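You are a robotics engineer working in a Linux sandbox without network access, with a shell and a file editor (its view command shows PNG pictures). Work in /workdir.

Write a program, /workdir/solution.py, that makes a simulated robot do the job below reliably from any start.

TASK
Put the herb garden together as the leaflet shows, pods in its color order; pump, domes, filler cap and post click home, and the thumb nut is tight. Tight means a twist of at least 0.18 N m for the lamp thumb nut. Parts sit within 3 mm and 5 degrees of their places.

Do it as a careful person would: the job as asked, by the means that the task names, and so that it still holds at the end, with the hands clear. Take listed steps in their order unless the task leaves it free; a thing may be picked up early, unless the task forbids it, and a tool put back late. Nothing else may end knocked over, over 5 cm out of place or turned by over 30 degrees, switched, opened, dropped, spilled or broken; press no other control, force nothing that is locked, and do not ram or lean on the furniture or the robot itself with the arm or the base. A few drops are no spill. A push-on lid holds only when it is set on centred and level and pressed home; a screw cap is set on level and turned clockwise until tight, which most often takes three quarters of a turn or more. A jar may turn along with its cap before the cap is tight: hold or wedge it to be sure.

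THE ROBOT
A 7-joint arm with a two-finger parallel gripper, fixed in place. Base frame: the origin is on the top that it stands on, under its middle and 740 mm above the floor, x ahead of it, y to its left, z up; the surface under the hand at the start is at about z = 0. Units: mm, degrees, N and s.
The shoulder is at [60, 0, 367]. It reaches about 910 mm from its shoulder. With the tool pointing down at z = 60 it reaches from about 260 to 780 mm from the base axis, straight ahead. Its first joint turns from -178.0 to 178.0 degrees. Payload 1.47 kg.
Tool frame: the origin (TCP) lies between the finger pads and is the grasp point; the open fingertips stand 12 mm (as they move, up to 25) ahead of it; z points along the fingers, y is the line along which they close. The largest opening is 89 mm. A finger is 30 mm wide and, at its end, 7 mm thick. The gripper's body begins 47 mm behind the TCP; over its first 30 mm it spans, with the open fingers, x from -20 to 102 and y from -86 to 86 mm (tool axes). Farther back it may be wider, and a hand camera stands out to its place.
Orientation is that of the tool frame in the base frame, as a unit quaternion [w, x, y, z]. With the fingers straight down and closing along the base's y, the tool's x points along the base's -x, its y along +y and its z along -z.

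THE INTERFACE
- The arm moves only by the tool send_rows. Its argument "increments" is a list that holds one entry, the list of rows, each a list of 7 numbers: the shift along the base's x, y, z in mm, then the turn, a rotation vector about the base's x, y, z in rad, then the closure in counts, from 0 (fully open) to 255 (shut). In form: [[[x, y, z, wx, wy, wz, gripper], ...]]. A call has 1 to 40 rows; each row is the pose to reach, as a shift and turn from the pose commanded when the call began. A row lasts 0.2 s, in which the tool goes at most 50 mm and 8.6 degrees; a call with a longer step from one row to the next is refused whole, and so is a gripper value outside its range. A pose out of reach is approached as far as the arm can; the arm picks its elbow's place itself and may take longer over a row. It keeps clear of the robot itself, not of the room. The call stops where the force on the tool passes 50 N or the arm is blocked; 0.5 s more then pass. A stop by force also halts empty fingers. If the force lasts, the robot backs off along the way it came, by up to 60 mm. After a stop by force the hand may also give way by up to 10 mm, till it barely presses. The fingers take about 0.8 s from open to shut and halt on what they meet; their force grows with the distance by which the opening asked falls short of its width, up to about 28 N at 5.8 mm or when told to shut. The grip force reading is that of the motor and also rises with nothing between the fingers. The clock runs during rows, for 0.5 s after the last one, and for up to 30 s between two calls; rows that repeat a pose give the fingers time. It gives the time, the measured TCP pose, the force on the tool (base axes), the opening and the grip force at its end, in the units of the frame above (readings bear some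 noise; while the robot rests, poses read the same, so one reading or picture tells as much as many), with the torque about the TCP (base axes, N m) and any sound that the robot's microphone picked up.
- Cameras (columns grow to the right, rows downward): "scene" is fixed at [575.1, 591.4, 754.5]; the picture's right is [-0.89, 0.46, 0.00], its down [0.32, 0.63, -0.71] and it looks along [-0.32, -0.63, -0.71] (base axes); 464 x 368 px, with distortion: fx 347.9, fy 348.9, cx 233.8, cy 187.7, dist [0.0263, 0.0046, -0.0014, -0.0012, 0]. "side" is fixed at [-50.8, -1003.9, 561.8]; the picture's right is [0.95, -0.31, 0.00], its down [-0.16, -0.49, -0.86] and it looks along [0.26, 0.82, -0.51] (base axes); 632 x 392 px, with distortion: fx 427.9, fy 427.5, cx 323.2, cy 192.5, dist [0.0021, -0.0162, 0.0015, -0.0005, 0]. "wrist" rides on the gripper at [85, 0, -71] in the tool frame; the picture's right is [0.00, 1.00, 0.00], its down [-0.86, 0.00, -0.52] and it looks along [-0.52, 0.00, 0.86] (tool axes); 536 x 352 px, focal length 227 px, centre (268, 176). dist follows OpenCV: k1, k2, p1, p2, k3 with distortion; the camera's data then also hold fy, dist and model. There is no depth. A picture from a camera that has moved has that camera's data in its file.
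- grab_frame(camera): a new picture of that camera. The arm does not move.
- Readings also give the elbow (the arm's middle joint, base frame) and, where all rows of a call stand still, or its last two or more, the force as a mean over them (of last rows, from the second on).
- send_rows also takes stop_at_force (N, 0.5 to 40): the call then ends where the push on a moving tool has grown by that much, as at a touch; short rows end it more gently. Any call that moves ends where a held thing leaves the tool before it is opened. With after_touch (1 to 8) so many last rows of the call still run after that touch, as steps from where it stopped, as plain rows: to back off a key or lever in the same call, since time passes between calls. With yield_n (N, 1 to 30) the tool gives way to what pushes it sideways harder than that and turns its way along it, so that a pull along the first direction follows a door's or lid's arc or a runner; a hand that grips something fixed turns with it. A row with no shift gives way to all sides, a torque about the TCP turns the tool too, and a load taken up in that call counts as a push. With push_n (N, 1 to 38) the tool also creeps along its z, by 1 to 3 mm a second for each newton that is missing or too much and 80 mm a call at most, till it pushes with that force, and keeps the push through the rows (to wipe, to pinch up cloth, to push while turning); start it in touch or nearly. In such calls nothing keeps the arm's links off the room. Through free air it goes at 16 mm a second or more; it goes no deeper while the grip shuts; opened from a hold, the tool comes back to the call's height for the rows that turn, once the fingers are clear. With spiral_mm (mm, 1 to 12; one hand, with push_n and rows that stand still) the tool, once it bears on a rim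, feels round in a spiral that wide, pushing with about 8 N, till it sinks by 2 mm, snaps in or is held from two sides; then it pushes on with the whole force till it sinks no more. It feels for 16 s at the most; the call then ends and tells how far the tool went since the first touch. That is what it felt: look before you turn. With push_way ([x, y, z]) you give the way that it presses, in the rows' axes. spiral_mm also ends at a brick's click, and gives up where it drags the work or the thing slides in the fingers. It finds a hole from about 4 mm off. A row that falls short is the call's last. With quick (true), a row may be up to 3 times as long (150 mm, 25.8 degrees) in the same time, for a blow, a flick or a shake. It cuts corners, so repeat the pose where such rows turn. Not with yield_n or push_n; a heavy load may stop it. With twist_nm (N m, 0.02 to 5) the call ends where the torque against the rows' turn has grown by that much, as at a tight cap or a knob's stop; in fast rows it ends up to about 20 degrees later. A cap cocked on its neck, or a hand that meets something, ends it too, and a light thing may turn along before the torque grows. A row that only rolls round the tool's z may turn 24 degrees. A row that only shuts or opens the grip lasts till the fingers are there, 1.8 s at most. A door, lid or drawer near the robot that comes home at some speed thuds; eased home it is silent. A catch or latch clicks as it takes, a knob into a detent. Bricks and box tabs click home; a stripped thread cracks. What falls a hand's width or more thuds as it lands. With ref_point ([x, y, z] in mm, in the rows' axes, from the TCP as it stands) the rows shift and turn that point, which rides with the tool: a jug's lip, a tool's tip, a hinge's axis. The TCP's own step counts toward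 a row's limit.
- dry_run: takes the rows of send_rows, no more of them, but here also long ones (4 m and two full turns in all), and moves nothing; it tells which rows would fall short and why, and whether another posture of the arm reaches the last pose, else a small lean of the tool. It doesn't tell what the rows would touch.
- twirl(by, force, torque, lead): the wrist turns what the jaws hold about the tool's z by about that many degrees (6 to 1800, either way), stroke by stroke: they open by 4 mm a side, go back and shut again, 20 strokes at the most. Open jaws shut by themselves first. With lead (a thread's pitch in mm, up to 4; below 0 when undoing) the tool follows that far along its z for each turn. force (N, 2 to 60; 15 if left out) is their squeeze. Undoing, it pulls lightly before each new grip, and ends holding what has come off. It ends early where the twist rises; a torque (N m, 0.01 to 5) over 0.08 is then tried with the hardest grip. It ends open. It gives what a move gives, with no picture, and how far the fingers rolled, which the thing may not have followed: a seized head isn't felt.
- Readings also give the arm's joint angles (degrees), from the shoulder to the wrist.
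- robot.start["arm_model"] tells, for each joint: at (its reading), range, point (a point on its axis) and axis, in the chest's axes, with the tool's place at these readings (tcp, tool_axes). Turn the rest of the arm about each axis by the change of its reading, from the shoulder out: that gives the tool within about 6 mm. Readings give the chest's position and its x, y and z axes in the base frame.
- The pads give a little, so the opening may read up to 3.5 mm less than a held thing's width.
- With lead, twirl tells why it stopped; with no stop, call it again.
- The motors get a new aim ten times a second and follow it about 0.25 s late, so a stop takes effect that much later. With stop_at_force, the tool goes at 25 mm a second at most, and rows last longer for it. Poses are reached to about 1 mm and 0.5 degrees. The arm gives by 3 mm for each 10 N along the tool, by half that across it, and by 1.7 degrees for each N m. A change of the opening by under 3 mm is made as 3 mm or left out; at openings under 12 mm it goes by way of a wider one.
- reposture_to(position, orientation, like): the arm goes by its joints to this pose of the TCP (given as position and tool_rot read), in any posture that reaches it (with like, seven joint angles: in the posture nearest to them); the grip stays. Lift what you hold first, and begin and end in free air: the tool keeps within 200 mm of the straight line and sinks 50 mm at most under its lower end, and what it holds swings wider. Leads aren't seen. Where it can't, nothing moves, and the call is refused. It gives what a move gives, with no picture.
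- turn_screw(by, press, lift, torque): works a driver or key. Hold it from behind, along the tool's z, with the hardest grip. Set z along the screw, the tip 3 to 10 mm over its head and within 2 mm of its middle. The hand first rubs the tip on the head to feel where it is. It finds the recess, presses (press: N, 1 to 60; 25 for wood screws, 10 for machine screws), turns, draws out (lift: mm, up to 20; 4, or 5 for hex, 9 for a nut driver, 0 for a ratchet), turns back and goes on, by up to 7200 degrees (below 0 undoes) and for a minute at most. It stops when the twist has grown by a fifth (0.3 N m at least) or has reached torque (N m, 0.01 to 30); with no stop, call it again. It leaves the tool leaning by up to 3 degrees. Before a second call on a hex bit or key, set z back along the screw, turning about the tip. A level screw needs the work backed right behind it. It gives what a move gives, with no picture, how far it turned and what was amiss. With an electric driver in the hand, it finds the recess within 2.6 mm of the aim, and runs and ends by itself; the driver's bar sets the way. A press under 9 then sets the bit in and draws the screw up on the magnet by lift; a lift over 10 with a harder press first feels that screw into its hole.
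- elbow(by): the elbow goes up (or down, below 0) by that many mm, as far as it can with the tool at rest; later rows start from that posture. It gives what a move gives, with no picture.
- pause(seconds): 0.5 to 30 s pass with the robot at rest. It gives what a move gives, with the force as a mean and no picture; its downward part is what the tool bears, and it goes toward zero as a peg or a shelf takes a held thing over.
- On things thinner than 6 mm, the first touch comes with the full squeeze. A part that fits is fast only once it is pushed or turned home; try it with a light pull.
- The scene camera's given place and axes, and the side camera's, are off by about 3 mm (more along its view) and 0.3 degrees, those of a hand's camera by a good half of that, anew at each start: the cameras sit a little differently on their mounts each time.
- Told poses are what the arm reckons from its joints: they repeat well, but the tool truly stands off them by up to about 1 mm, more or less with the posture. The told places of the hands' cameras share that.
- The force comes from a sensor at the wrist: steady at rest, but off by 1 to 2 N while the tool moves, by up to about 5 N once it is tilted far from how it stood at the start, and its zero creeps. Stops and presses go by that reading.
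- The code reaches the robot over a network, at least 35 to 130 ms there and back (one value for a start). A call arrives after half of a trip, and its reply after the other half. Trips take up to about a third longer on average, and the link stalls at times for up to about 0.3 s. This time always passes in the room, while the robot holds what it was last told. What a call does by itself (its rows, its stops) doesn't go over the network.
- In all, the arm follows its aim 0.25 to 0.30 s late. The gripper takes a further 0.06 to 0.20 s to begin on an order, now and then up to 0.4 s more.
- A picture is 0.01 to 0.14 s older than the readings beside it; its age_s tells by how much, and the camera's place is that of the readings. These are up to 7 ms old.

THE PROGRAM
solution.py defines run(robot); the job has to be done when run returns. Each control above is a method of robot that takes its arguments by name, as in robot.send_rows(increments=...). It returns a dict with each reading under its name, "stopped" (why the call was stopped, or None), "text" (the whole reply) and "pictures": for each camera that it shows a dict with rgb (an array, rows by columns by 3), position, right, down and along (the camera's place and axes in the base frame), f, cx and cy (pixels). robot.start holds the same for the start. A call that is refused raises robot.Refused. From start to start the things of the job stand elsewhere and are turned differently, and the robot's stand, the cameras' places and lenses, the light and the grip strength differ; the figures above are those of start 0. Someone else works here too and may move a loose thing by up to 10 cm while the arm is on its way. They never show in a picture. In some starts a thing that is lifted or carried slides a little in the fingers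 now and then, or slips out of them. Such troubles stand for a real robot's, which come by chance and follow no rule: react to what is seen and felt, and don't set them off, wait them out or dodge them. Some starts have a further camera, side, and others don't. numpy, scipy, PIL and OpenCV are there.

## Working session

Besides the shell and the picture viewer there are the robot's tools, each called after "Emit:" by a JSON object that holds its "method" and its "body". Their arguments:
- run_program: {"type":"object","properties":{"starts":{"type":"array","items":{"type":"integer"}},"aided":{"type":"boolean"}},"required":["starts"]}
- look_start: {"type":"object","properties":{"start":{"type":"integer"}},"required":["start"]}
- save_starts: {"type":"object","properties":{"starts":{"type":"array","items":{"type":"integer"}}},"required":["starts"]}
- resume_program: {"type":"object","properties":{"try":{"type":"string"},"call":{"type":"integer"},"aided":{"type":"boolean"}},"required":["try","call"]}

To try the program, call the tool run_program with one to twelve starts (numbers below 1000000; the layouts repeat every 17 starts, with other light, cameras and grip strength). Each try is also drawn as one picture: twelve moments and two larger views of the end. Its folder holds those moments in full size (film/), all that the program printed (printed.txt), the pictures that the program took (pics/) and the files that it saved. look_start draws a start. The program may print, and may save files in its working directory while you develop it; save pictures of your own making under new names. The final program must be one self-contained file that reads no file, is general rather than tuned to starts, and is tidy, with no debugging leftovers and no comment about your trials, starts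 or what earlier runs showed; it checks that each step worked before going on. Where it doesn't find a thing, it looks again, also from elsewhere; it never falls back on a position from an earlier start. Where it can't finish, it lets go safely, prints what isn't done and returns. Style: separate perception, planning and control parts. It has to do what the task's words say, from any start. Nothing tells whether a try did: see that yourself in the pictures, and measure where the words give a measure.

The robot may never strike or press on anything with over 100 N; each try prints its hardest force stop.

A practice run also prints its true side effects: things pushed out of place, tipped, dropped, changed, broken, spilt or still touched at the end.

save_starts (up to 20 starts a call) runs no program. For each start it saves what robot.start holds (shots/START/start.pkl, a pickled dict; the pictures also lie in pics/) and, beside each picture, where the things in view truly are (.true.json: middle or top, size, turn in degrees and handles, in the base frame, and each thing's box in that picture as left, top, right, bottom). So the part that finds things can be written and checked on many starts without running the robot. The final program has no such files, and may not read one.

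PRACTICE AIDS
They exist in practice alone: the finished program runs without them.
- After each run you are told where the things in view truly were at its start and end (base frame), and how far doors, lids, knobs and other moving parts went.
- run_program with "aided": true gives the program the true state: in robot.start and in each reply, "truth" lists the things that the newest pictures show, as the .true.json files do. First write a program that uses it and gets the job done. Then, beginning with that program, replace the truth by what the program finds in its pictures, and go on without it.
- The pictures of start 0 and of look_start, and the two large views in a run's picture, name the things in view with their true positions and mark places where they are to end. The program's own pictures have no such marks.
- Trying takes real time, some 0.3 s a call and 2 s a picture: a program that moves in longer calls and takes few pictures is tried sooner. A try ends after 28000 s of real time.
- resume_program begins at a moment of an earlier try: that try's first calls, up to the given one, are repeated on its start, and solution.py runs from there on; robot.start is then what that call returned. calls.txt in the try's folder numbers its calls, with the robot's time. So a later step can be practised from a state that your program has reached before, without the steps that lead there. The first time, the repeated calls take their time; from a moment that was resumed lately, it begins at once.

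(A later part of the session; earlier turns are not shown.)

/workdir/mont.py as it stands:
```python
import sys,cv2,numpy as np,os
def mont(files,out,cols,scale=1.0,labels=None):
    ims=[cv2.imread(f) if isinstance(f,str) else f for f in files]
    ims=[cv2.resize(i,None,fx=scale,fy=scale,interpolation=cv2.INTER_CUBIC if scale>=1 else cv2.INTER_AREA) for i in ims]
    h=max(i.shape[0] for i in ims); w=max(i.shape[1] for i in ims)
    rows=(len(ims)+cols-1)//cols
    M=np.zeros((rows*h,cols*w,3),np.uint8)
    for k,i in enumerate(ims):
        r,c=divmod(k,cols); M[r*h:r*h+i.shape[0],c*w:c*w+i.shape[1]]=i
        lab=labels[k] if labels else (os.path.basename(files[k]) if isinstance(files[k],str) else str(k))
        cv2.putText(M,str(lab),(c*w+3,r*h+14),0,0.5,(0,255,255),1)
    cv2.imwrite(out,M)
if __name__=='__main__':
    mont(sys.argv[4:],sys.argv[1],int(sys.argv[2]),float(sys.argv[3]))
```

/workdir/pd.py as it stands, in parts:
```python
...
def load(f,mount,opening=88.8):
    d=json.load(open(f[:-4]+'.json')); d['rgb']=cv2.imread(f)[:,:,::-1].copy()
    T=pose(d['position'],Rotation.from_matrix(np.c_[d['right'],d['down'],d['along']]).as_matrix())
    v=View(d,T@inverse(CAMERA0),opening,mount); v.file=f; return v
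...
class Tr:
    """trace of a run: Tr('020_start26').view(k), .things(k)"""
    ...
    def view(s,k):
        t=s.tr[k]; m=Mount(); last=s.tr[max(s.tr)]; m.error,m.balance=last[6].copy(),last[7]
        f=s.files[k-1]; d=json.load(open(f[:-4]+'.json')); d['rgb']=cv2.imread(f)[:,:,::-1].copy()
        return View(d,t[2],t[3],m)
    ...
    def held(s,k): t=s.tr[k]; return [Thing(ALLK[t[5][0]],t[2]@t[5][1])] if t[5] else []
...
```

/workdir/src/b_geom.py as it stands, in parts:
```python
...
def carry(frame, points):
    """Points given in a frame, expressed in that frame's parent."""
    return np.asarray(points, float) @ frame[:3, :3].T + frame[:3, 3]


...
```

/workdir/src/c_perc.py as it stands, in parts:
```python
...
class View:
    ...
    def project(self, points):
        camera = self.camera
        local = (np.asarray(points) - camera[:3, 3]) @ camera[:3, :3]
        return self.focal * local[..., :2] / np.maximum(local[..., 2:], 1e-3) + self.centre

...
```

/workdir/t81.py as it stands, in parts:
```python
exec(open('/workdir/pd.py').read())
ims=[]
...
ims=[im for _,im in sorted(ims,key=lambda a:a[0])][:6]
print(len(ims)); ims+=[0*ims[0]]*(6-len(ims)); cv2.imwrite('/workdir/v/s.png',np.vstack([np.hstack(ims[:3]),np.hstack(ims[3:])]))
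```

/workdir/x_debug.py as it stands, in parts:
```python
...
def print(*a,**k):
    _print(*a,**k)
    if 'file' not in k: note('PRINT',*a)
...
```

Emit:
{"method": "run_program", "body": {"starts": [72,68,67,75,77,61,63,66], "aided": true}}

```text
start 72: the program ran to its end; ended at 264 s after 208 calls; force stops 0; side effects: hg post is still touched; picture: runs/037_start72/film.png
truly, at the start (base frame, mm): herb garden tank middle [281.0, -114.0, 44.0], turned -88.0 degrees; planting deck middle [294.0, 159.0, 18.0], turned 3.0 degrees; grow basket middle [214.0, -333.0, 29.0], turned 58.0 degrees; basil seed pod middle [449.0, -270.0, 32.0], turned 34.0 degrees; grow basket middle [28.0, -324.0, 29.0], turned 169.0 degrees; chive seed pod middle [177.0, -511.0, 32.0], turned 105.0 degrees; grow basket middle [224.0, -437.0, 29.0], turned -83.0 degrees; dill seed pod middle [98.0, -556.0, 32.0], turned -90.0 degrees; grow basket middle [352.0, -660.0, 29.0], turned 106.0 degrees; thyme seed pod middle [90.0, -168.0, 32.0], turned 133.0 degrees; water gauge middle [406.0, -418.0, 57.0], turned -94.0 degrees; grow lamp middle [443.0, -98.0, 12.0], turned -90.0 degrees; water pump middle [495.0, -582.0, 20.0], turned 138.0 degrees; grow dome middle [167.0, 319.0, 19.0], turned 6.0 degrees; grow dome middle [559.0, 229.0, 19.0], turned -129.0 degrees; grow dome middle [354.0, 302.0, 19.0], turned 93.0 degrees
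truly, at the end (base frame, mm): herb garden tank middle [281.0, -114.0, 44.0], turned -88.0 degrees; planting deck middle [294.0, 159.0, 18.0], turned 3.0 degrees; grow basket middle [214.0, -333.0, 29.0], turned 58.0 degrees; basil seed pod middle [449.0, -270.0, 32.0], turned 34.0 degrees; grow basket middle [28.0, -324.0, 29.0], turned 169.0 degrees; chive seed pod middle [177.0, -511.0, 32.0], turned 105.0 degrees; grow basket middle [224.0, -437.0, 29.0], turned -83.0 degrees; dill seed pod middle [98.0, -556.0, 32.0], turned -90.0 degrees; grow basket middle [352.0, -660.0, 29.0], turned 106.0 degrees; thyme seed pod middle [90.0, -168.0, 32.0], turned 133.0 degrees; water gauge middle [406.0, -418.0, 57.0], turned -93.0 degrees; grow lamp middle [443.0, -98.0, 12.0], turned -90.0 degrees; water pump middle [495.0, -582.0, 20.0], turned 138.0 degrees; grow dome middle [167.0, 319.0, 19.0], turned 6.0 degrees; grow dome middle [559.0, 229.0, 19.0], turned -129.0 degrees; grow dome middle [354.0, 302.0, 19.0], turned 93.0 degrees

start 68: the program ran to its end; ended at 257 s after 208 calls; force stops 0; side effects: hg post is still touched; picture: runs/037_start68/film.png
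truly, at the start (base frame, mm): herb garden tank middle [250.0, -92.0, 44.0], turned -84.0 degrees; planting deck middle [315.0, 165.0, 18.0], turned 0.0 degrees; grow basket middle [-5.0, -373.0, 29.0], turned -31.0 degrees; basil seed pod middle [396.0, -467.0, 32.0], turned 131.0 degrees; grow basket middle [165.0, -299.0, 29.0], turned -177.0 degrees; chive seed pod middle [558.0, -347.0, 32.0], turned -111.0 degrees; grow basket middle [129.0, -492.0, 29.0], turned -76.0 degrees; dill seed pod middle [62.0, -473.0, 32.0], turned 69.0 degrees; grow basket middle [222.0, -417.0, 29.0], turned 53.0 degrees; thyme seed pod middle [137.0, -605.0, 32.0], turned 112.0 degrees; water gauge middle [397.0, -383.0, 57.0], turned -94.0 degrees; grow lamp middle [438.0, -95.0, 12.0], turned -95.0 degrees; water pump middle [101.0, -229.0, 20.0], turned -152.0 degrees; grow dome middle [203.0, 290.0, 19.0], turned -69.0 degrees; grow dome middle [314.0, 334.0, 19.0], turned -168.0 degrees; grow dome middle [435.0, 313.0, 19.0], turned 102.0 degrees
truly, at the end (base frame, mm): herb garden tank middle [250.0, -92.0, 44.0], turned -84.0 degrees; planting deck middle [315.0, 165.0, 18.0], turned 0.0 degrees; grow basket middle [-5.0, -373.0, 29.0], turned -31.0 degrees; basil seed pod middle [396.0, -467.0, 32.0], turned 131.0 degrees; grow basket middle [165.0, -299.0, 29.0], turned -177.0 degrees; chive seed pod middle [558.0, -347.0, 32.0], turned -111.0 degrees; grow basket middle [129.0, -492.0, 29.0], turned -76.0 degrees; dill seed pod middle [62.0, -473.0, 32.0], turned 69.0 degrees; grow basket middle [222.0, -417.0, 29.0], turned 53.0 degrees; thyme seed pod middle [137.0, -605.0, 32.0], turned 112.0 degrees; water gauge middle [397.0, -383.0, 57.0], turned -94.0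 degrees; grow lamp middle [438.0, -95.0, 12.0], turned -95.0 degrees; water pump middle [101.0, -229.0, 20.0], turned -152.0 degrees; grow dome middle [203.0, 290.0, 19.0], turned -69.0 degrees; grow dome middle [314.0, 334.0, 19.0], turned -168.0 degrees; grow dome middle [435.0, 313.0, 19.0], turned 102.0 degrees

start 67: the program ran to its end; ended at 259 s after 207 calls; force stops 0; side effects: hg post is still touched; picture: runs/037_start67/film.png
truly, at the start (base frame, mm): herb garden tank middle [280.0, -97.0, 44.0], turned -93.0 degrees; planting deck middle [237.0, 165.0, 18.0], turned -2.0 degrees; grow basket middle [123.0, -164.0, 29.0], turned 65.0 degrees; basil seed pod middle [474.0, -420.0, 32.0], turned 49.0 degrees; grow basket middle [200.0, -455.0, 29.0], turned -43.0 degrees; chive seed pod middle [447.0, -478.0, 32.0], turned -72.0 degrees; grow basket middle [146.0, -258.0, 29.0], turned -8.0 degrees; dill seed pod middle [424.0, -606.0, 32.0], turned -90.0 degrees; grow basket middle [265.0, -632.0, 29.0], turned 120.0 degrees; thyme seed pod middle [134.0, -539.0, 32.0], turned 25.0 degrees; water gauge middle [397.0, -397.0, 57.0], turned -95.0 degrees; grow lamp middle [438.0, -96.0, 12.0], turned -91.0 degrees; water pump middle [224.0, -368.0, 20.0], turned -143.0 degrees; grow dome middle [375.0, 354.0, 19.0], turned -126.0 degrees; grow dome middle [178.0, 330.0, 19.0], turned -114.0 degrees; grow dome middle [233.0, 405.0, 19.0], turned 93.0 degrees
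truly, at the end (base frame, mm): herb garden tank middle [280.0, -97.0, 44.0], turned -93.0 degrees; planting deck middle [237.0, 165.0, 18.0], turned -2.0 degrees; grow basket middle [123.0, -164.0, 29.0], turned 65.0 degrees; basil seed pod middle [474.0, -420.0, 32.0], turned 49.0 degrees; grow basket middle [200.0, -455.0, 29.0], turned -43.0 degrees; chive seed pod middle [447.0, -478.0, 32.0], turned -72.0 degrees; grow basket middle [146.0, -258.0, 29.0], turned -8.0 degrees; dill seed pod middle [424.0, -606.0, 32.0], turned -90.0 degrees; grow basket middle [265.0, -632.0, 29.0], turned 120.0 degrees; thyme seed pod middle [134.0, -539.0, 32.0], turned 25.0 degrees; water gauge middle [397.0, -397.0, 57.0], turned -95.0 degrees; grow lamp middle [438.0, -96.0, 12.0], turned -91.0 degrees; water pump middle [224.0, -368.0, 20.0], turned -143.0 degrees; grow dome middle [375.0, 354.0, 19.0], turned -126.0 degrees; grow dome middle [178.0, 330.0, 19.0], turned -114.0 degrees; grow dome middle [233.0, 405.0, 19.0], turned 93.0 degrees

start 75: the program ran to its end; ended at 269 s after 208 calls; force stops 0; side effects: hg post is still touched; picture: runs/037_start75/film.png
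truly, at the start (base frame, mm): herb garden tank middle [287.0, -93.0, 44.0], turned -88.0 degrees; planting deck middle [240.0, 169.0, 18.0], turned -3.0 degrees; grow basket middle [247.0, -313.0, 29.0], turned -91.0 degrees; basil seed pod middle [144.0, -401.0, 32.0], turned 59.0 degrees; grow basket middle [208.0, -634.0, 29.0], turned 100.0 degrees; chive seed pod middle [481.0, -461.0, 32.0], turned -76.0 degrees; grow basket middle [117.0, -187.0, 29.0], turned -46.0 degrees; dill seed pod middle [381.0, -624.0, 32.0], turned 76.0 degrees; grow basket middle [412.0, -517.0, 29.0], turned -113.0 degrees; thyme seed pod middle [127.0, -282.0, 32.0], turned -117.0 degrees; water gauge middle [423.0, -380.0, 57.0], turned -79.0 degrees; grow lamp middle [446.0, -121.0, 12.0], turned -92.0 degrees; water pump middle [50.0, -409.0, 20.0], turned -119.0 degrees; grow dome middle [158.0, 322.0, 19.0], turned 104.0 degrees; grow dome middle [237.0, 354.0, 19.0], turned 74.0 degrees; grow dome middle [514.0, 243.0, 19.0], turned -127.0 degrees
truly, at the end (base frame, mm): herb garden tank middle [287.0, -93.0, 44.0], turned -88.0 degrees; planting deck middle [240.0, 169.0, 18.0], turned -3.0 degrees; grow basket middle [247.0, -313.0, 29.0], turned -91.0 degrees; basil seed pod middle [144.0, -401.0, 32.0], turned 59.0 degrees; grow basket middle [208.0, -634.0, 29.0], turned 100.0 degrees; chive seed pod middle [481.0, -461.0, 32.0], turned -76.0 degrees; grow basket middle [117.0, -187.0, 29.0], turned -46.0 degrees; dill seed pod middle [381.0, -624.0, 32.0], turned 76.0 degrees; grow basket middle [412.0, -517.0, 29.0], turned -113.0 degrees; thyme seed pod middle [127.0, -282.0, 32.0], turned -117.0 degrees; water gauge middle [423.0, -380.0, 57.0], turned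 -79.0 degrees; grow lamp middle [446.0, -121.0, 12.0], turned -92.0 degrees; water pump middle [50.0, -409.0, 20.0], turned -119.0 degrees; grow dome middle [158.0, 322.0, 19.0], turned 104.0 degrees; grow dome middle [237.0, 354.0, 19.0], turned 74.0 degrees; grow dome middle [514.0, 243.0, 19.0], turned -127.0 degrees

start 77: the program ran to its end; ended at 265 s after 206 calls; force stops 0; side effects: hg post is still touched; picture: runs/037_start77/film.png
truly, at the start (base frame, mm): herb garden tank middle [48.0, -289.0, 44.0], turned 4.0 degrees; planting deck middle [302.0, -2.0, 18.0], turned -5.0 degrees; grow basket middle [5.0, -504.0, 29.0], turned -121.0 degrees; basil seed pod middle [170.0, -444.0, 32.0], turned -77.0 degrees; grow basket middle [126.0, -785.0, 29.0], turned 33.0 degrees; chive seed pod middle [396.0, -613.0, 32.0], turned 77.0 degrees; grow basket middle [318.0, -284.0, 29.0], turned -124.0 degrees; dill seed pod middle [276.0, -379.0, 32.0], turned 143.0 degrees; grow basket middle [148.0, -510.0, 29.0], turned -84.0 degrees; thyme seed pod middle [459.0, -621.0, 32.0], turned -5.0 degrees; water gauge middle [428.0, -517.0, 57.0], turned -96.0 degrees; grow lamp middle [442.0, -269.0, 12.0], turned -92.0 degrees; water pump middle [18.0, -620.0, 20.0], turned -67.0 degrees; grow dome middle [471.0, 167.0, 19.0], turned 56.0 degrees; grow dome middle [311.0, -179.0, 19.0], turned -29.0 degrees; grow dome middle [385.0, 121.0, 19.0], turned 93.0 degrees
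truly, at the end (base frame, mm): herb garden tank middle [48.0, -288.0, 44.0], turned 4.0 degrees; planting deck middle [302.0, -2.0, 18.0], turned -5.0 degrees; grow basket middle [5.0, -504.0, 29.0], turned -121.0 degrees; basil seed pod middle [170.0, -444.0, 32.0], turned -77.0 degrees; grow basket middle [126.0, -785.0, 29.0], turned 33.0 degrees; chive seed pod middle [396.0, -613.0, 32.0], turned 77.0 degrees; grow basket middle [318.0, -284.0, 29.0], turned -124.0 degrees; dill seed pod middle [276.0, -379.0, 32.0], turned 143.0 degrees; grow basket middle [148.0, -510.0, 29.0], turned -84.0 degrees; thyme seed pod middle [459.0, -621.0, 32.0], turned -5.0 degrees; water gauge middle [428.0, -516.0, 57.0], turned -96.0 degrees; grow lamp middle [442.0, -269.0, 12.0], turned -92.0 degrees; water pump middle [18.0, -620.0, 20.0], turned -67.0 degrees; grow dome middle [471.0, 167.0, 19.0], turned 56.0 degrees; grow dome middle [311.0, -179.0, 19.0], turned -29.0 degrees; grow dome middle [385.0, 121.0, 19.0], turned 93.0 degrees

start 61: the program ran to its end; ended at 269 s after 208 calls; force stops 0; side effects: hg post is still touched; picture: runs/037_start61/film.png
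truly, at the start (base frame, mm): herb garden tank middle [183.0, -276.0, 44.0], turned 8.0 degrees; planting deck middle [302.0, 8.0, 18.0], turned 2.0 degrees; grow basket middle [191.0, -455.0, 29.0], turned 7.0 degrees; basil seed pod middle [251.0, -662.0, 32.0], turned 103.0 degrees; grow basket middle [544.0, -528.0, 29.0], turned 30.0 degrees; chive seed pod middle [192.0, -689.0, 32.0], turned 130.0 degrees; grow basket middle [187.0, -590.0, 29.0], turned 6.0 degrees; dill seed pod middle [381.0, -745.0, 32.0], turned -32.0 degrees; grow basket middle [-16.0, -572.0, 29.0], turned 151.0 degrees; thyme seed pod middle [255.0, -499.0, 32.0], turned 28.0 degrees; water gauge middle [412.0, -519.0, 57.0], turned -79.0 degrees; grow lamp middle [428.0, -259.0, 12.0], turned -94.0 degrees; water pump middle [101.0, -492.0, 20.0], turned 81.0 degrees; grow dome middle [232.0, 214.0, 19.0], turned -45.0 degrees; grow dome middle [195.0, -124.0, 19.0], turned 100.0 degrees; grow dome middle [322.0, 143.0, 19.0], turned 29.0 degrees
truly, at the end (base frame, mm): herb garden tank middle [182.0, -276.0, 44.0], turned 8.0 degrees; planting deck middle [302.0, 8.0, 18.0], turned 2.0 degrees; grow basket middle [191.0, -455.0, 29.0], turned 7.0 degrees; basil seed pod middle [251.0, -662.0, 32.0], turned 103.0 degrees; grow basket middle [544.0, -528.0, 29.0], turned 30.0 degrees; chive seed pod middle [192.0, -689.0, 32.0], turned 130.0 degrees; grow basket middle [187.0, -590.0, 29.0], turned 6.0 degrees; dill seed pod middle [381.0, -745.0, 32.0], turned -32.0 degrees; grow basket middle [-16.0, -572.0, 29.0], turned 151.0 degrees; thyme seed pod middle [255.0, -499.0, 32.0], turned 28.0 degrees; water gauge middle [412.0, -518.0, 57.0], turned -79.0 degrees; grow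 lamp middle [428.0, -259.0, 12.0], turned -94.0 degrees; water pump middle [101.0, -492.0, 20.0], turned 81.0 degrees; grow dome middle [232.0, 214.0, 19.0], turned -45.0 degrees; grow dome middle [195.0, -124.0, 19.0], turned 100.0 degrees; grow dome middle [322.0, 143.0, 19.0], turned 29.0 degrees

start 63: the program ran to its end; ended at 285 s after 216 calls; force stops 0; side effects: hg post is still touched; picture: runs/037_start63/film.png
truly, at the start (base frame, mm): herb garden tank middle [264.0, -197.0, 44.0], turned -81.0 degrees; planting deck middle [315.0, 65.0, 18.0], turned 0.0 degrees; grow basket middle [172.0, -507.0, 29.0], turned 177.0 degrees; basil seed pod middle [121.0, -253.0, 32.0], turned 21.0 degrees; grow basket middle [541.0, -539.0, 29.0], turned -27.0 degrees; chive seed pod middle [316.0, -691.0, 32.0], turned 52.0 degrees; grow basket middle [87.0, -502.0, 29.0], turned 60.0 degrees; dill seed pod middle [201.0, -602.0, 32.0], turned -1.0 degrees; grow basket middle [469.0, -627.0, 29.0], turned 95.0 degrees; thyme seed pod middle [230.0, -530.0, 32.0], turned 179.0 degrees; water gauge middle [398.0, -533.0, 57.0], turned -90.0 degrees; grow lamp middle [440.0, -182.0, 12.0], turned -87.0 degrees; water pump middle [208.0, -424.0, 20.0], turned 124.0 degrees; grow dome middle [470.0, 218.0, 19.0], turned 77.0 degrees; grow dome middle [234.0, 275.0, 19.0], turned -144.0 degrees; grow dome middle [396.0, 182.0, 19.0], turned -76.0 degrees
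truly, at the end (base frame, mm): herb garden tank middle [264.0, -197.0, 44.0], turned -81.0 degrees; planting deck middle [315.0, 65.0, 18.0], turned 0.0 degrees; grow basket middle [172.0, -507.0, 29.0], turned 177.0 degrees; basil seed pod middle [121.0, -253.0, 32.0], turned 21.0 degrees; grow basket middle [541.0, -539.0, 29.0], turned -27.0 degrees; chive seed pod middle [316.0, -691.0, 32.0], turned 52.0 degrees; grow basket middle [87.0, -502.0, 29.0], turned 60.0 degrees; dill seed pod middle [201.0, -602.0, 32.0], turned -1.0 degrees; grow basket middle [469.0, -627.0, 29.0], turned 95.0 degrees; thyme seed pod middle [230.0, -530.0, 32.0], turned 179.0 degrees; water gauge middle [398.0, -533.0, 57.0], turned -89.0 degrees; grow lamp middle [440.0, -182.0, 12.0], turned -87.0 degrees; water pump middle [208.0, -424.0, 20.0], turned 124.0 degrees; grow dome middle [470.0, 218.0, 19.0], turned 77.0 degrees; grow dome middle [234.0, 275.0, 19.0], turned -144.0 degrees; grow dome middle [396.0, 182.0, 19.0], turned -76.0 degrees

start 66: the program ran to its end; ended at 273 s after 208 calls; force stops 0; side effects: hg post is still touched; picture: runs/037_start66/film.png
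truly, at the start (base frame, mm): herb garden tank middle [275.0, -200.0, 44.0], turned -89.0 degrees; planting deck middle [291.0, 66.0, 18.0], turned -3.0 degrees; grow basket middle [-16.0, -477.0, 29.0], turned -136.0 degrees; basil seed pod middle [369.0, -744.0, 32.0], turned 90.0 degrees; grow basket middle [535.0, -590.0, 29.0], turned -140.0 degrees; chive seed pod middle [277.0, -723.0, 32.0], turned 170.0 degrees; grow basket middle [-30.0, -285.0, 29.0], turned -12.0 degrees; dill seed pod middle [449.0, -603.0, 32.0], turned -163.0 degrees; grow basket middle [109.0, -550.0, 29.0], turned -139.0 degrees; thyme seed pod middle [237.0, -458.0, 32.0], turned -127.0 degrees; water gauge middle [408.0, -518.0, 57.0], turned -82.0 degrees; grow lamp middle [444.0, -196.0, 12.0], turned -88.0 degrees; water pump middle [183.0, -526.0, 20.0], turned 82.0 degrees; grow dome middle [337.0, 289.0, 19.0], turned -38.0 degrees; grow dome middle [357.0, 203.0, 19.0], turned -155.0 degrees; grow dome middle [425.0, 317.0, 19.0], turned 81.0 degrees
truly, at the end (base frame, mm): herb garden tank middle [275.0, -200.0, 44.0], turned -89.0 degrees; planting deck middle [291.0, 66.0, 18.0], turned -3.0 degrees; grow basket middle [-16.0, -477.0, 29.0], turned -136.0 degrees; basil seed pod middle [369.0, -744.0, 32.0], turned 90.0 degrees; grow basket middle [535.0, -590.0, 29.0], turned -140.0 degrees; chive seed pod middle [277.0, -723.0, 32.0], turned 170.0 degrees; grow basket middle [-30.0, -285.0, 29.0], turned -12.0 degrees; dill seed pod middle [449.0, -603.0, 32.0], turned -163.0 degrees; grow basket middle [109.0, -550.0, 29.0], turned -139.0 degrees; thyme seed pod middle [237.0, -458.0, 32.0], turned -127.0 degrees; water gauge middle [408.0, -518.0, 57.0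], turned -82.0 degrees; grow lamp middle [444.0, -196.0, 12.0], turned -88.0 degrees; water pump middle [183.0, -526.0, 20.0], turned 82.0 degrees; grow dome middle [337.0, 289.0, 19.0], turned -38.0 degrees; grow dome middle [357.0, 203.0, 19.0], turned -155.0 degrees; grow dome middle [425.0, 317.0, 19.0], turned 81.0 degrees
```

```bash
cd /workdir && for s in 72 68 67 75 77 61 63 66; do echo == $s; grep -E "plan|slide|garden pic|true sock|gripped|\] y |CRASH" runs/037_start$s/log.txt | cut -c13-150; done
```

```text
== 72
plan post ('0.0 tilt 0 at', [411.0, -350.0], '', 'lean 0')
  slide [ 0.4 -0.2  0.2] [ 0.3  0.1 -0.1] s0.56 n113
  garden pic 18 True s0.77 n202 tank [-0.9  1.6] -0.0 base [-0.9  1.6]
true socket in est frame [2.8 0.4 0. ] yaw 0.05130033621844632 tool x in frame [-1. -0. -0.]
gripped foot [-0.2 -0.4 -0.2]
y -3.9 [36.8 36.4 36.7 36.4 36.7 36.6 36.4]
y -2.6 [36.4 36.2 36.2 36.2 36.5 36.4 36.5]
y -1.3 [36.2 36.2 28.2 29.4 28.5 28.8 28.1]
y 0.0 [36.4 36.3 36.2 28.3 28.1 28.6 27.9]
y 1.3 [36.3 34.7 28.8 27.8 28.1 28.3 36.2]
y 2.6 [29.2 28.3 28.3 28.3 29.1 29.5 34.5]
y 3.9 [36.5 35.6 36.  36.4 35.9 36.2 36.3]
  slide [ 0.  -0.2  0.1] [-0.1  0.3 -0.1] s0.45 n112
== 68
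plan post ('0.2 tilt 0 at', [402.0, -319.0], '', 'lean 0')
  slide [0.3 0.5 0.5] [ 0.1 -0.3  0. ] s0.70 n111
  garden pic 18 True s0.82 n176 tank [ 0.4 -0.1] 0.0 base [ 0.4 -0.1]
true socket in est frame [-0.3  0.  -0. ] yaw 0.10106557879072398 tool x in frame [-0.  1. -0.]
gripped foot [ 0.5 -0.4 -0.4]
y -3.9 [37.2 37.2 37.2 37.1 37.3 37.  37.1]
y -2.6 [37.  36.8 36.7 37.1 37.1 36.9 37.3]
y -1.3 [37.  36.9 36.8 37.1 36.7 36.9 36.9]
y 0.0 [36.9 36.7 36.5 36.6 36.6 36.6 37.1]
y 1.3 [36.7 36.8 36.3 33.1 33.6 36.6 36.7]
y 2.6 [29.  33.7 28.4 28.4 28.8 34.2 36.6]
y 3.9 [34.1 28.2 29.1 28.7 36.7 36.6 36.6]
  slide [1.3 0.3 1.1] [ 0.1 -0.9 -0.1] s0.74 n112
== 67
plan post ('0.0 tilt 0 at', [402.0, -333.0], '', 'lean 0')
  slide [-0.2 -0.4 -0.4] [-0.2  0.2  0.1] s0.72 n107
  garden pic 18 True s0.88 n179 tank [-0.2  0. ] -0.0 base [-0.2  0. ]
true socket in est frame [-0.9  0.3 -0. ] yaw 0.47200755581977205 tool x in frame [0. 1. 0.]
gripped foot [-0.4  0.2  0.4]
y -3.9 [36.3 36.5 36.4 36.2 36.6 36.3 36.2]
y -2.6 [35.9 36.4 36.  36.2 36.1 36.1 36.3]
y -1.3 [35.9 35.9 34.1 35.9 35.8 35.9 36. ]
y 0.0 [28.9 28.4 28.5 28.8 28.7 35.9 35.9]
y 1.3 [33.4 28.2 28.7 35.4 36.1 35.8 36. ]
y 2.6 [35.8 29.  27.8 28.  35.8 36.  35.9]
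y 3.9 [36.1 33.6 28.9 28.4 35.7 28.3 28.6]
  slide [-2.2  1.8 -1.8] [0.7 1.5 0. ] s0.52 n106
== 75
plan post ('0.0 tilt 0 at', [411.0, -318.0], '', 'lean 0')
  slide [ 2.3 -1.   0.3] [-0.2 -0.9 -0. ] s0.52 n100
  garden pic 18 True s0.58 n182 tank [-1.8  0.1] -0.1 base [-1.8  0.1]
true socket in est frame [-0.6  0.3 -0. ] yaw -0.31601242557701426 tool x in frame [ 0.  1. -0.]
gripped foot [-1.1 -2.3 -0.2]
y -3.9 [36.6 38.7 38.6 38.7 38.6 38.5 38.7]
y -2.6 [38.6 38.7 38.6 38.5 38.5 38.4 38.8]
y -1.3 [38.7 38.6 38.6 38.6 38.6 38.4 38.5]
y 0.0 [38.3 38.2 38.3 38.3 38.2 38.5 38.1]
y 1.3 [38.4 38.1 37.9 38.  37.8 38.  38.3]
y 2.6 [38.1 37.8 28.8 28.4 38.4 28.2 37.6]
y 3.9 [38.  38.  37.6 28.4 28.2 28.3 38.4]
  slide [ 4.2  0.1 -1.1] [ 0.1 -2.   0. ] s0.41 n96
== 77
plan post ('0.6 tilt 0 at', [434.0, -453.0], '', 'lean 0')
  slide [ 1.7 -0.1  0.5] [-0.  -0.4 -0.1] s0.69 n119
  garden pic 17 True s0.89 n201 tank [1.3 0.3] 0.0 base [1.3 0.3]
true socket in est frame [-0.1 -0.  -0. ] yaw -0.06608307956477688 tool x in frame [-1.  0.  0.]
gripped foot [-1.7  0.2 -0.5]
y -3.9 [37.  37.4 37.2 37.1 37.1 37.2 37.2]
y -2.6 [36.8 37.  36.9 29.2 28.5 37.  37.1]
y -1.3 [36.7 36.8 28.4 28.9 28.4 28.2 28.6]
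y 0.0 [36.8 36.9 36.8 34.6 29.1 28.3 29. ]
y 1.3 [36.9 36.5 36.6 28.6 28.8 27.9 29.4]
y 2.6 [29.5 28.6 28.9 28.2 28.9 29.4 28. ]
y 3.9 [34.5 29.2 28.6 28.8 29.  28.5 32.7]
  slide [-1.9 -1.8  0.3] [-0.6  0.8 -0.1] s0.56 n118
== 61
plan post ('0.7 tilt 12 at', [399.0, -454.0], '', 'lean 0')
  slide [-0.5  2.  -0.2] [ 0.8  0.2 -0. ] s0.70 n114
  garden pic 18 True s0.87 n132 tank [0.3 0.2] 0.0 base [0.3 0.2]
true socket in est frame [ 0.8 -0.8 -0. ] yaw -0.2266418961849581 tool x in frame [ 0.  -1.  -0.2]
gripped foot [ 0.2 -2.   0.2]
y -3.9 [36.7 36.3 36.3 36.3 36.2 36.4 36.5]
y -2.6 [33.7 28.9 29.1 36.2 36.2 36.3 36.2]
y -1.3 [36.1 36.3 35.9 36.1 36.3 36.1 36.1]
y 0.0 [36.1 35.9 36.1 36.  36.1 36.4 36.4]
y 1.3 [36.1 35.8 35.9 35.6 35.8 35.8 36. ]
y 2.6 [36.1 35.6 35.8 35.5 36.  35.9 36. ]
y 3.9 [35.5 35.5 35.5 35.6 35.9 35.9 35.7]
  slide [-0.   2.1  0.4] [0.6 0.  0.1] s0.66 n114
== 63
plan post ('0.0 tilt 0 at', [396.0, -469.0], '', 'lean 0')
  slide [ 2.8  0.5 -0. ] [-0.  -1.  -0.2] s0.55 n92
  garden pic 21 True s0.66 n177 tank [0.1 0.4] -0.1 base [0.1 0.4]
true socket in est frame [-0.8  0.5 -0. ] yaw 0.1087675162434607 tool x in frame [-0.  1. -0.]
gripped foot [ 0.  -2.8  0. ]
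y -3.9 [36.7 36.5 38.5 36.7 36.7 38.4 36.4]
y -2.6 [36.7 36.3 36.5 36.3 36.4 36.6 36.4]
y -1.3 [36.5 36.3 36.2 36.3 36.1 36.3 36.5]
y 0.0 [36.  36.1 36.  36.3 36.1 36.4 36.5]
y 1.3 [36.1 36.1 36.1 35.9 35.8 35.9 36. ]
y 2.6 [28.3 29.7 29.2 28.4 28.4 33.4 36. ]
y 3.9 [33.5 28.6 28.8 28.8 36.1 36.  36.2]
  slide [-2.6 -0.5  0.7] [-0.2  0.7 -0.1] s0.55 n95
== 66
plan post ('0.0 tilt 0 at', [400.0, -455.0], '', 'lean 0')
  slide [ 2.2 -1.5 -0.2] [-0.4 -0.5 -0.1] s0.49 n100
  garden pic 18 True s0.73 n211 tank [-0.2 -0.5] -0.0 base [-0.2 -0.5]
true socket in est frame [-2.  -0.2 -0. ] yaw 0.20370934817702846 tool x in frame [-1. -0.  0.]
gripped foot [-1.5 -2.2  0.2]
y -3.9 [36.5 36.5 36.4 36.5 36.4 36.4 36.4]
y -2.6 [36.2 36.2 36.  36.3 36.1 36.4 36.3]
y -1.3 [36.  36.2 36.  36.  36.  36.  36.2]
y 0.0 [35.9 35.8 35.7 35.9 35.3 28.3 36. ]
y 1.3 [36.  35.5 35.6 35.4 35.5 35.3 27.7]
y 2.6 [35.4 35.6 35.5 35.5 35.6 28.2 28.8]
y 3.9 [35.5 35.4 35.5 35.3 35.3 35.1 28.3]
  slide [ 0.4 -0.1  0.9] [-0.1  0.  -0.1] s0.53 n96
```

```bash
cd /workdir && sed -n 60,120p pd.py; cat > t82.py <<'EOF'
exec(open('/workdir/pd.py').read())
ims=[]
for s in (72,68,67,75,77,61,63,66):
    T=Tr(f'037_start{s}'); k=max(T.tr)-3 if isinstance(T.tr,dict) else None
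    v=T.view(k); h=T.held(k)
    c=v.project(carry(h.pose,(0,0,0))[None])[0].astype(int); im=(v.rgb[:,:,::-1]*255).astype(np.uint8)
    im=cv2.resize(im[c[1]-25:c[1]+35,c[0]-30:c[0]+30],None,fx=4.5,fy=4.5,interpolation=cv2.INTER_CUBIC); cv2.putText(im,str(s),(3,14),0,.5,(0,0,255)); ims.append(im)
cv2.imwrite('/workdir/v/s.png',np.vstack([np.hstack(ims[:4]),np.hstack(ims[4:])]))
EOF
OMP_NUM_THREADS=1 timeout 100 python3 t82.py
```

```text
        if t.kind.bands: cv2.putText(im,t.kind.name[:3],f(t.middle+(10,-22,0)),0,0.35,(255,0,0))
    return im
ALLK={k.name:k for k in [*KIT,TABLE,STAND,WALL,LEAFLET_PROP]}
class Tr:
    """trace of a run: Tr('020_start26').view(k), .things(k)"""
    def __init__(s,run):
        s.d=glob.glob(f'/workdir/runs/{run}')[0]; s.tr={t[1]:t for t in pickle.load(open(s.d+'/trace.pkl','rb'))}
        s.files=sorted(glob.glob(s.d+'/pics/*_wrist.png'),key=lambda f:int(os.path.basename(f).split('_')[0]))[1:]
    def view(s,k):
        t=s.tr[k]; m=Mount(); last=s.tr[max(s.tr)]; m.error,m.balance=last[6].copy(),last[7]
        f=s.files[k-1]; d=json.load(open(f[:-4]+'.json')); d['rgb']=cv2.imread(f)[:,:,::-1].copy()
        return View(d,t[2],t[3],m)
    def things(s,k): return [Thing(ALLK[n],p) for n,p in s.tr[min(k,max(s.tr))][4]]
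    def held(s,k): t=s.tr[k]; return [Thing(ALLK[t[5][0]],t[2]@t[5][1])] if t[5] else []
    def show(s,k,after=1,scale=1.0):
        v=s.view(k); th=[t for t in s.things(k+after) if t.kind in KIT]+s.held(k)
        im=draw(v,[t for t in th if np.linalg.norm(t.middle-v.eye)<450],th,scale=scale); cv2.putText(im,str(k),(5,20),0,0.7,(0,255,255)); return im
def sheet(ims,cols,f='v/s.png'):
    h=max(i.shape[0] for i in ims); w=max(i.shape[1] for i in ims); out=np.zeros((h*((len(ims)+cols-1)//cols),w*cols,3),np.uint8)
    for n,i in enumerate(ims): out[n//cols*h:n//cols*h+i.shape[0],n%cols*w:n%cols*w+i.shape[1]]=i
    cv2.imwrite('/workdir/'+f,out)
def scene_at(T,k):
    outline,_=pickle.load(open(T.d+'/scene.pkl','rb')); sc=Scene(outline)
    for t in T.things(k):
        if t.kind in KIT: sc.add(t)
    return scTraceback (most recent call last):
  File "/workdir/t82.py", line 6, in <module>
    c=v.project(carry(h.pose,(0,0,0))[None])[0].astype(int); im=(v.rgb[:,:,::-1]*255).astype(np.uint8)
                      ^^^^^^
AttributeError: 'list' object has no attribute 'pose'
```

View /workdir/v/s.png

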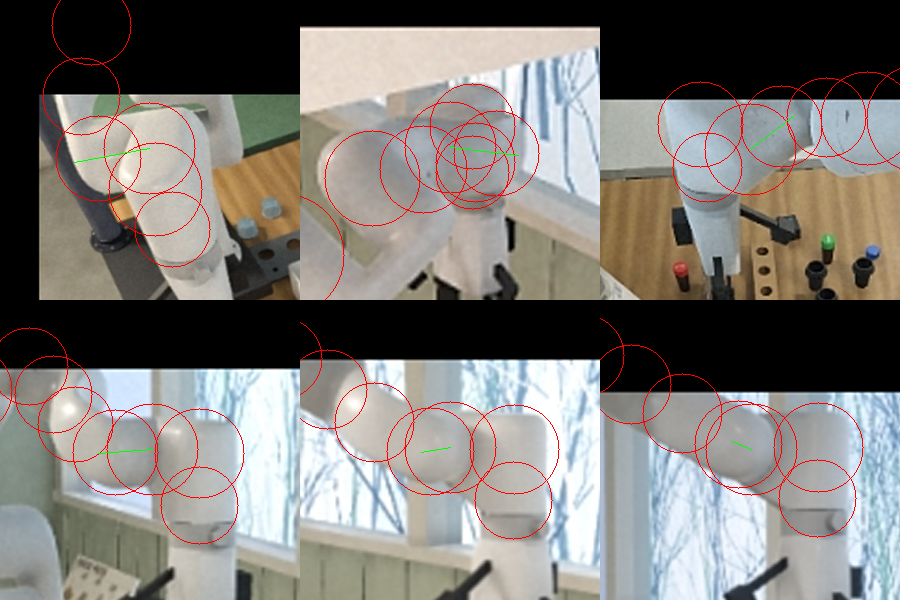

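```bash
cd /workdir && sed -i 's/h=T.held(k)/h=T.held(k)[0]/' t82.py && OMP_NUM_THREADS=1 timeout 100 python3 t82.py
```

```text
(no output)
```

View /workdir/v/s.png

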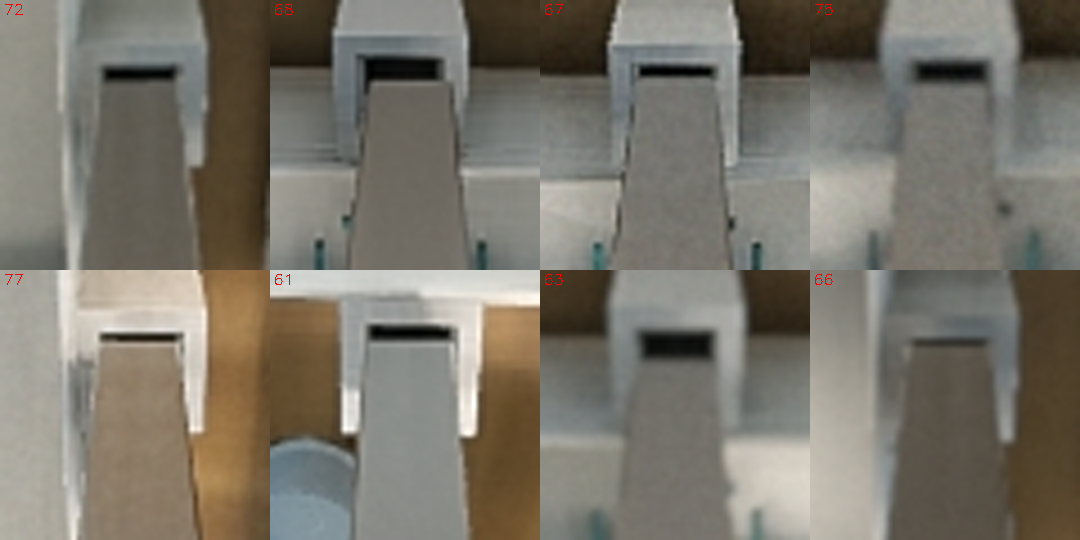

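```bash
cd /workdir && cat > t83.py <<'EOF'
import pickle,numpy as np
np.set_printoptions(precision=1,suppress=True,linewidth=170)
for s in (72,68,67,75,77,61,63,66):
    R=pickle.load(open(f'/workdir/runs/037_start{s}/peck.pkl','rb'))
    c=np.array([r[:2] for r in R]); a=np.array([r[2] for r in R]); b=np.array([r[3] for r in R])
    print(s,'meas-cmd above: mean',(a[:,:2]-c).mean(0),'sd',(a[:,:2]-c).std(0),' at touch',(b[:,:2]-c).mean(0),(b[:,:2]-c).std(0))
    i=np.flatnonzero(b[:,2]<35)[:4]; print('    first in:',[(a[k,:2].round(1).tolist(),round(b[k,2])) for k in i])
EOF
python3 t83.py; sed -n 1,200p src/c_perc.py
```

```text
72 meas-cmd above: mean [ 0.1 -0. ] sd [0.6 0.7]  at touch [-0.1 -0.2] [0.7 0.6]
    first in: [([-1.6, -1.6], 28), ([-0.5, -0.7], 29), ([0.3, -0.5], 29), ([3.3, -1.8], 29)]
68 meas-cmd above: mean [ 0. -0.] sd [0.5 0.7]  at touch [-0.1 -0.1] [0.7 0.6]
    first in: [([0.3, 2.3], 33), ([1.6, 0.1], 34), ([2.5, 2.3], 34), ([1.3, 2.0], 29)]
67 meas-cmd above: mean [0.1 0.1] sd [0.8 0.5]  at touch [0.1 0.1] [0.8 0.7]
    first in: [([-1.7, -1.1], 34), ([1.7, -0.3], 29), ([0.9, -0.1], 29), ([-2.0, 0.2], 28)]
75 meas-cmd above: mean [-0.   0.1] sd [0.5 0.6]  at touch [0. 0.] [0.4 0.6]
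    first in: [([2.3, 3.0], 28), ([0.9, 2.2], 28), ([-2.0, 2.5], 29), ([-0.5, 3.1], 28)]
77 meas-cmd above: mean [-0.1 -0.2] sd [0.6 0.8]  at touch [-0.1 -0.1] [0.6 0.7]
    first in: [([1.4, -2.7], 28), ([0.9, -2.3], 29), ([-2.1, -2.2], 28), ([-0.1, -1.6], 29)]
61 meas-cmd above: mean [-0.1  0.1] sd [0.7 0.7]  at touch [0.  0.2] [0.5 0.6]
    first in: [([-0.5, -0.8], 29), ([-1.9, -2.3], 29), ([-2.9, -0.6], 34)]
63 meas-cmd above: mean [0.1 0. ] sd [0.7 0.6]  at touch [0.1 0.3] [0.8 0.7]
    first in: [([2.6, 3.3], 33), ([0.6, 3.0], 28), ([0.0, 2.5], 28), ([-1.3, 2.8], 29)]
66 meas-cmd above: mean [0.1 0.2] sd [0.7 0.5]  at touch [-0. -0.] [0.6 0.5]
    first in: [([2.8, 0.2], 28), ([3.6, 2.2], 28), ([3.9, 3.0], 29), ([1.5, 2.5], 28)]


# =============================================================================
# 2. Perception
# =============================================================================

# Each paint's range of hue (None: neutral), saturation and brightness.
PAINTS = {
    "white": (None, (-1, 0.17), (0.36, 2)),
    "grey": (None, (-1, 0.19), (0.11, 0.58)),
    "dark": (None, (-1, 0.24), (0.05, 0.42)),
    "black": (None, (-1, 0.42), (-1, 0.21)),
    "metal": (None, (-1, 0.28), (0.15, 2)),
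    "brown": (None, (-1, 2), (-1, 0.27)),
    "hole": (None, (-1, 2), (-1, 0.3)),
    "wood": ((24, 43), (0.3, 0.78), (0.1, 2)),
    "lit wood": ((24, 43), (0.3, 0.72), (0.2, 2)),
    "shade": (None, (-1, 0.24), (0.27, 2)),
    "sky": ((160, 228), (0.05, 0.42), (0.36, 2)),
    "blue": ((205, 240), (0.45, 2), (0.12, 2)),
    "teal": ((155, 196), (0.3, 2), (0.12, 2)),
    "green": ((95, 148), (0.33, 2), (0.15, 2)),
    "purple": ((252, 310), (0.27, 2), (0.15, 2)),
    "yellow": ((43, 66), (0.58, 2), (0.25, 2)),
    "red": ((-14, 14), (0.42, 2), (0.2, 2)),
    "orange": ((14, 31), (0.63, 2), (0.25, 2)),
}
IN_SHADE = {"white": "shade"}       # what a paint may look like where little light falls
WOOD_TINT = np.array([1.29, 1.0, 0.64])


def within(values, low, high, softness):
    """1 well inside a range, 0 well outside of it."""
    return np.clip(np.minimum(values - low, high - values) / (2 * softness) + 0.5, 0, 1)


def paint_map(rgb, paint):
    """How well each pixel of a picture (values 0 to 1) fits a paint."""
    if paint == "print":    # white with fine lines all over it
        paper = paint_map(rgb, "white")
        lines = cv2.morphologyEx(rgb[..., 1], cv2.MORPH_BLACKHAT, np.ones((5, 5), np.uint8)) > 0.06
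        inked = cv2.GaussianBlur(np.float32(lines) * cv2.dilate(paper, np.ones((5, 5), np.uint8)), (0, 0), 14)
        return np.minimum(inked / 0.05, 1) * np.minimum(2 * cv2.GaussianBlur(paper, (0, 0), 4), 1)
    hue, saturation, value = cv2.split(cv2.cvtColor(rgb, cv2.COLOR_RGB2HSV))
    saturation = saturation * value / (value + 0.03)
    hues, saturations, values = PAINTS[paint]
    if hues is None:    # shade is bluish, so a cool tint counts for less
        fit, saturation = 1.0, saturation * (1 - 0.55 * within(hue, 150, 260, 15))
    else:
        half = (hues[1] - hues[0]) / 2
        fit = within(wrap(hue - hues[0] - half), -half, half, 3)
    return fit * within(saturation, *saturations, 0.04) * within(value, *values, 0.04)


class Mount:
    """What is learnt about the hand camera: how it sits against what it is told to, and its colour balance."""

    def __init__(self):
        self.error = np.zeros(6)
        self.balance = np.ones(3, np.float32)

    def balance_on_wood(self, pictures):
        """Takes the colour cast out, by the wooden top that fills much of the pictures."""
        pixels = np.vstack([np.asarray(picture["rgb"], np.float32)[::4, ::4].reshape(-1, 3) for picture in pictures])
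        hue, saturation, value = cv2.cvtColor(pixels[None], cv2.COLOR_RGB2HSV)[0].T
        wood = pixels[(hue > 15) & (hue < 50) & (saturation > 0.35) & (value > 50)]
        if len(wood) > 500:
            self.balance = np.clip(WOOD_TINT / np.median(wood / wood[:, 1:2], axis=0), 0.8, 1.25).astype(np.float32)


class View:
    """One picture of the hand camera, with the gripper as it stood."""

    def __init__(self, picture, tool, opening, mount):
        axes = np.c_[picture["right"], picture["down"], picture["along"]]
        self.told = pose(picture["position"], Rotation.from_matrix(axes).as_matrix())
        self.focal, self.centre = picture["f"], np.array([picture["cx"], picture["cy"]]) - 0.5
        self.rgb = np.minimum(np.asarray(picture["rgb"], np.float32) / 255 * mount.balance, 1)
        self.lab = cv2.GaussianBlur(cv2.cvtColor(self.rgb, cv2.COLOR_RGB2Lab), (0, 0), 0.6)
        self.size = np.array(self.rgb.shape[1::-1])
        self.tool, self.mount = tool, mount
        self.gripper = Thing(gripper_kind(round(opening)), tool)
        self.framed = np.zeros(self.rgb.shape[:2], bool)
        self.framed[2:-16, 2:-2] = True
        self.open = self.framed & ~self._covered()
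        self.maps = {}

    @property
    def camera(self):
        return self.told @ nudge(self.mount.error)

    @property
    def eye(self):
        return self.camera[:3, 3]

    def from_tool(self):
        """The same view with the tool's frame in place of the base frame."""
        own = copy.copy(self)
        own.told, own.tool, own.gripper = inverse(self.tool) @ self.told, np.eye(4), Thing(self.gripper.kind, np.eye(4))
        return own

    def _covered(self):
        """Mask of the pixels that show the gripper."""
        width, height = self.size
        columns, rows = np.meshgrid(np.arange(0, width, 2) + 0.5, np.arange(0, height, 2) + 0.5)
        rays = np.c_[(np.c_[columns.ravel(), rows.ravel()] - self.centre) / self.focal, np.ones(rows.size)]
        back = inverse(self.tool) @ self.camera
        covered = self.gripper.kind.shape.hides(carry(back, 400 * rays), carry(back, 25 * rays), 1.0)
        return cv2.resize(covered.reshape(rows.shape).astype(np.uint8), (width, height), None, 0, 0, 0).astype(bool)

    def project(self, points):
        camera = self.camera
        local = (np.asarray(points) - camera[:3, 3]) @ camera[:3, :3]
        return self.focal * local[..., :2] / np.maximum(local[..., 2:], 1e-3) + self.centre

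    def index(self, points):
        """Row and column of the pixels that show the points; those outside fall on the masked border."""
        pixels = np.clip(self.project(points) + 0.5, 0, self.size - 1).astype(np.int32)
        return pixels[..., 1], pixels[..., 0]

    def shows(self, points):
        return self.open[self.index(points)]

    def fit_of(self, paints):
        """How well each pixel fits any of the paints; 0 where the gripper is."""
        if paints not in self.maps:
            if len(self.maps) > 5:
                self.maps.clear()
            self.maps[paints] = np.max([paint_map(self.rgb, paint) for paint in paints], axis=0) * self.open
        return self.maps[paints]

    def sample(self, image, pixels):
        pixels = pixels.astype(np.float32)
        return cv2.remap(image, pixels[..., 0], pixels[..., 1], cv2.INTER_CUBIC, borderMode=cv2.BORDER_REPLICATE)


# ---- Measuring a pose by edges ----------------------------------------------

def hidden_by(things, target, points, eye):
    """Which of the points on a target some of the things hide from the eye."""
    hidden = np.zeros(len(points), bool)
    way = target.middle - eye
    for thing in things:
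        nearest = eye + np.clip((thing.middle - eye) @ way / (way @ way), 0, 1) * way
        if np.linalg.norm(thing.middle - nearest) < thing.kind.radius + target.kind.radius:
            hidden |= thing.hides(points, eye, -0.3 if thing is target else 0.3)
    return hidden


class Edges:
    """A thing's edge points as one view should show them, and the picture's edges near each."""

    def __init__(self, view, thing, others, on_gripper=False):
        camera = view.camera
        eye = camera[:3, 3]
        points, tangents = thing.kind.shape.outline(carry(inverse(thing.pose), eye))
        points, tangents = carry(thing.pose, points), tangents @ thing.pose[:3, :3].T
        depth = (points - eye) @ camera[:3, 2]
        along = view.project(points + tangents) - view.project(points)
        keep = (depth > 30) & (np.linalg.norm(along, axis=1) * depth > 0.25 * view.focal)
        keep &= view.framed[view.index(points)]
        if not on_gripper:
            behind = keep & ~view.shows(points)
            keep[behind] = (depth[behind] < 135) & ~view.gripper.hides(points[behind], eye, -1.5)
        keep[keep] = ~hidden_by([thing, *(other for other in others if other is not thing)], thing, points[keep], eye)
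        self.view, self.points, self.tangents = view, points[keep], tangents[keep]
        self.pixels, self.along = view.project(self.points), unit(along[keep])
        self.normals = np.c_[-self.along[:, 1], self.along[:, 0]]
        local = np.c_[view.focal * self.normals, -(self.normals * (self.pixels - view.centre)).sum(axis=1)]
        self.slopes = (local / depth[keep, None]) @ camera[:3, :3].T

    def gains(self, frame):
        """Pixels that each point moves across its edge for each mm and degree along and about a frame's axes."""
        moments = np.cross(self.points - frame[:3, 3], self.slopes)
        return np.c_[self.slopes @ frame[:3, :3], np.radians(moments @ frame[:3, :3])]

    def marks(self, reach):
        """Offsets (pixels) and strengths (0 to 1) of the picture's edges across each point."""
        steps = np.arange(-reach - 1, reach + 1.1, 0.5)
        if not len(self.points):
            return np.zeros((2, 0, len(steps) - 4))
        line = self.pixels[:, None] + steps[:, None] * self.normals[:, None]
        left, middle, right = (self.view.sample(self.view.lab, line + s * self.along[:, None]) for s in (-1, 0, 1))
        mean = (left + middle + right) / 3
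        across = np.linalg.norm(mean[:, 2:] - mean[:, :-2], axis=2)
        along = np.linalg.norm(right - left, axis=2)[:, 2:-2] / 2
        before, here, after = across[:, :-2], across[:, 1:-1] + 1e-6, across[:, 2:]
        offsets = steps[2:-2] + 0.25 * np.clip((after - before) / np.maximum(2 * here - before - after, 1e-6), -1, 1)
        strongest = cv2.dilate(here, np.ones((1, 11), np.uint8))
        strength = here ** 2 / (here ** 2 + 2.0 ** 2) * np.clip(1 - (along / here) ** 2, 0, 1)
        strength *= np.minimum(2.5 * here / strongest, 1) ** 2
        return offsets, strength * ((here >= after) & (here > before))


def nearest_marks(edges, width):
    """Offset and weight of the picture's edge that each point belongs to."""
    offsets, strengths = (np.vstack(part) for part in zip(*(e.marks(3) for e in edges)))
    weights = strengths * np.exp(-0.5 * (offsets / width) ** 2)
    best = np.arange(len(weights)), weights.argmax(axis=1)
    return offsets[best], weights[best]
```

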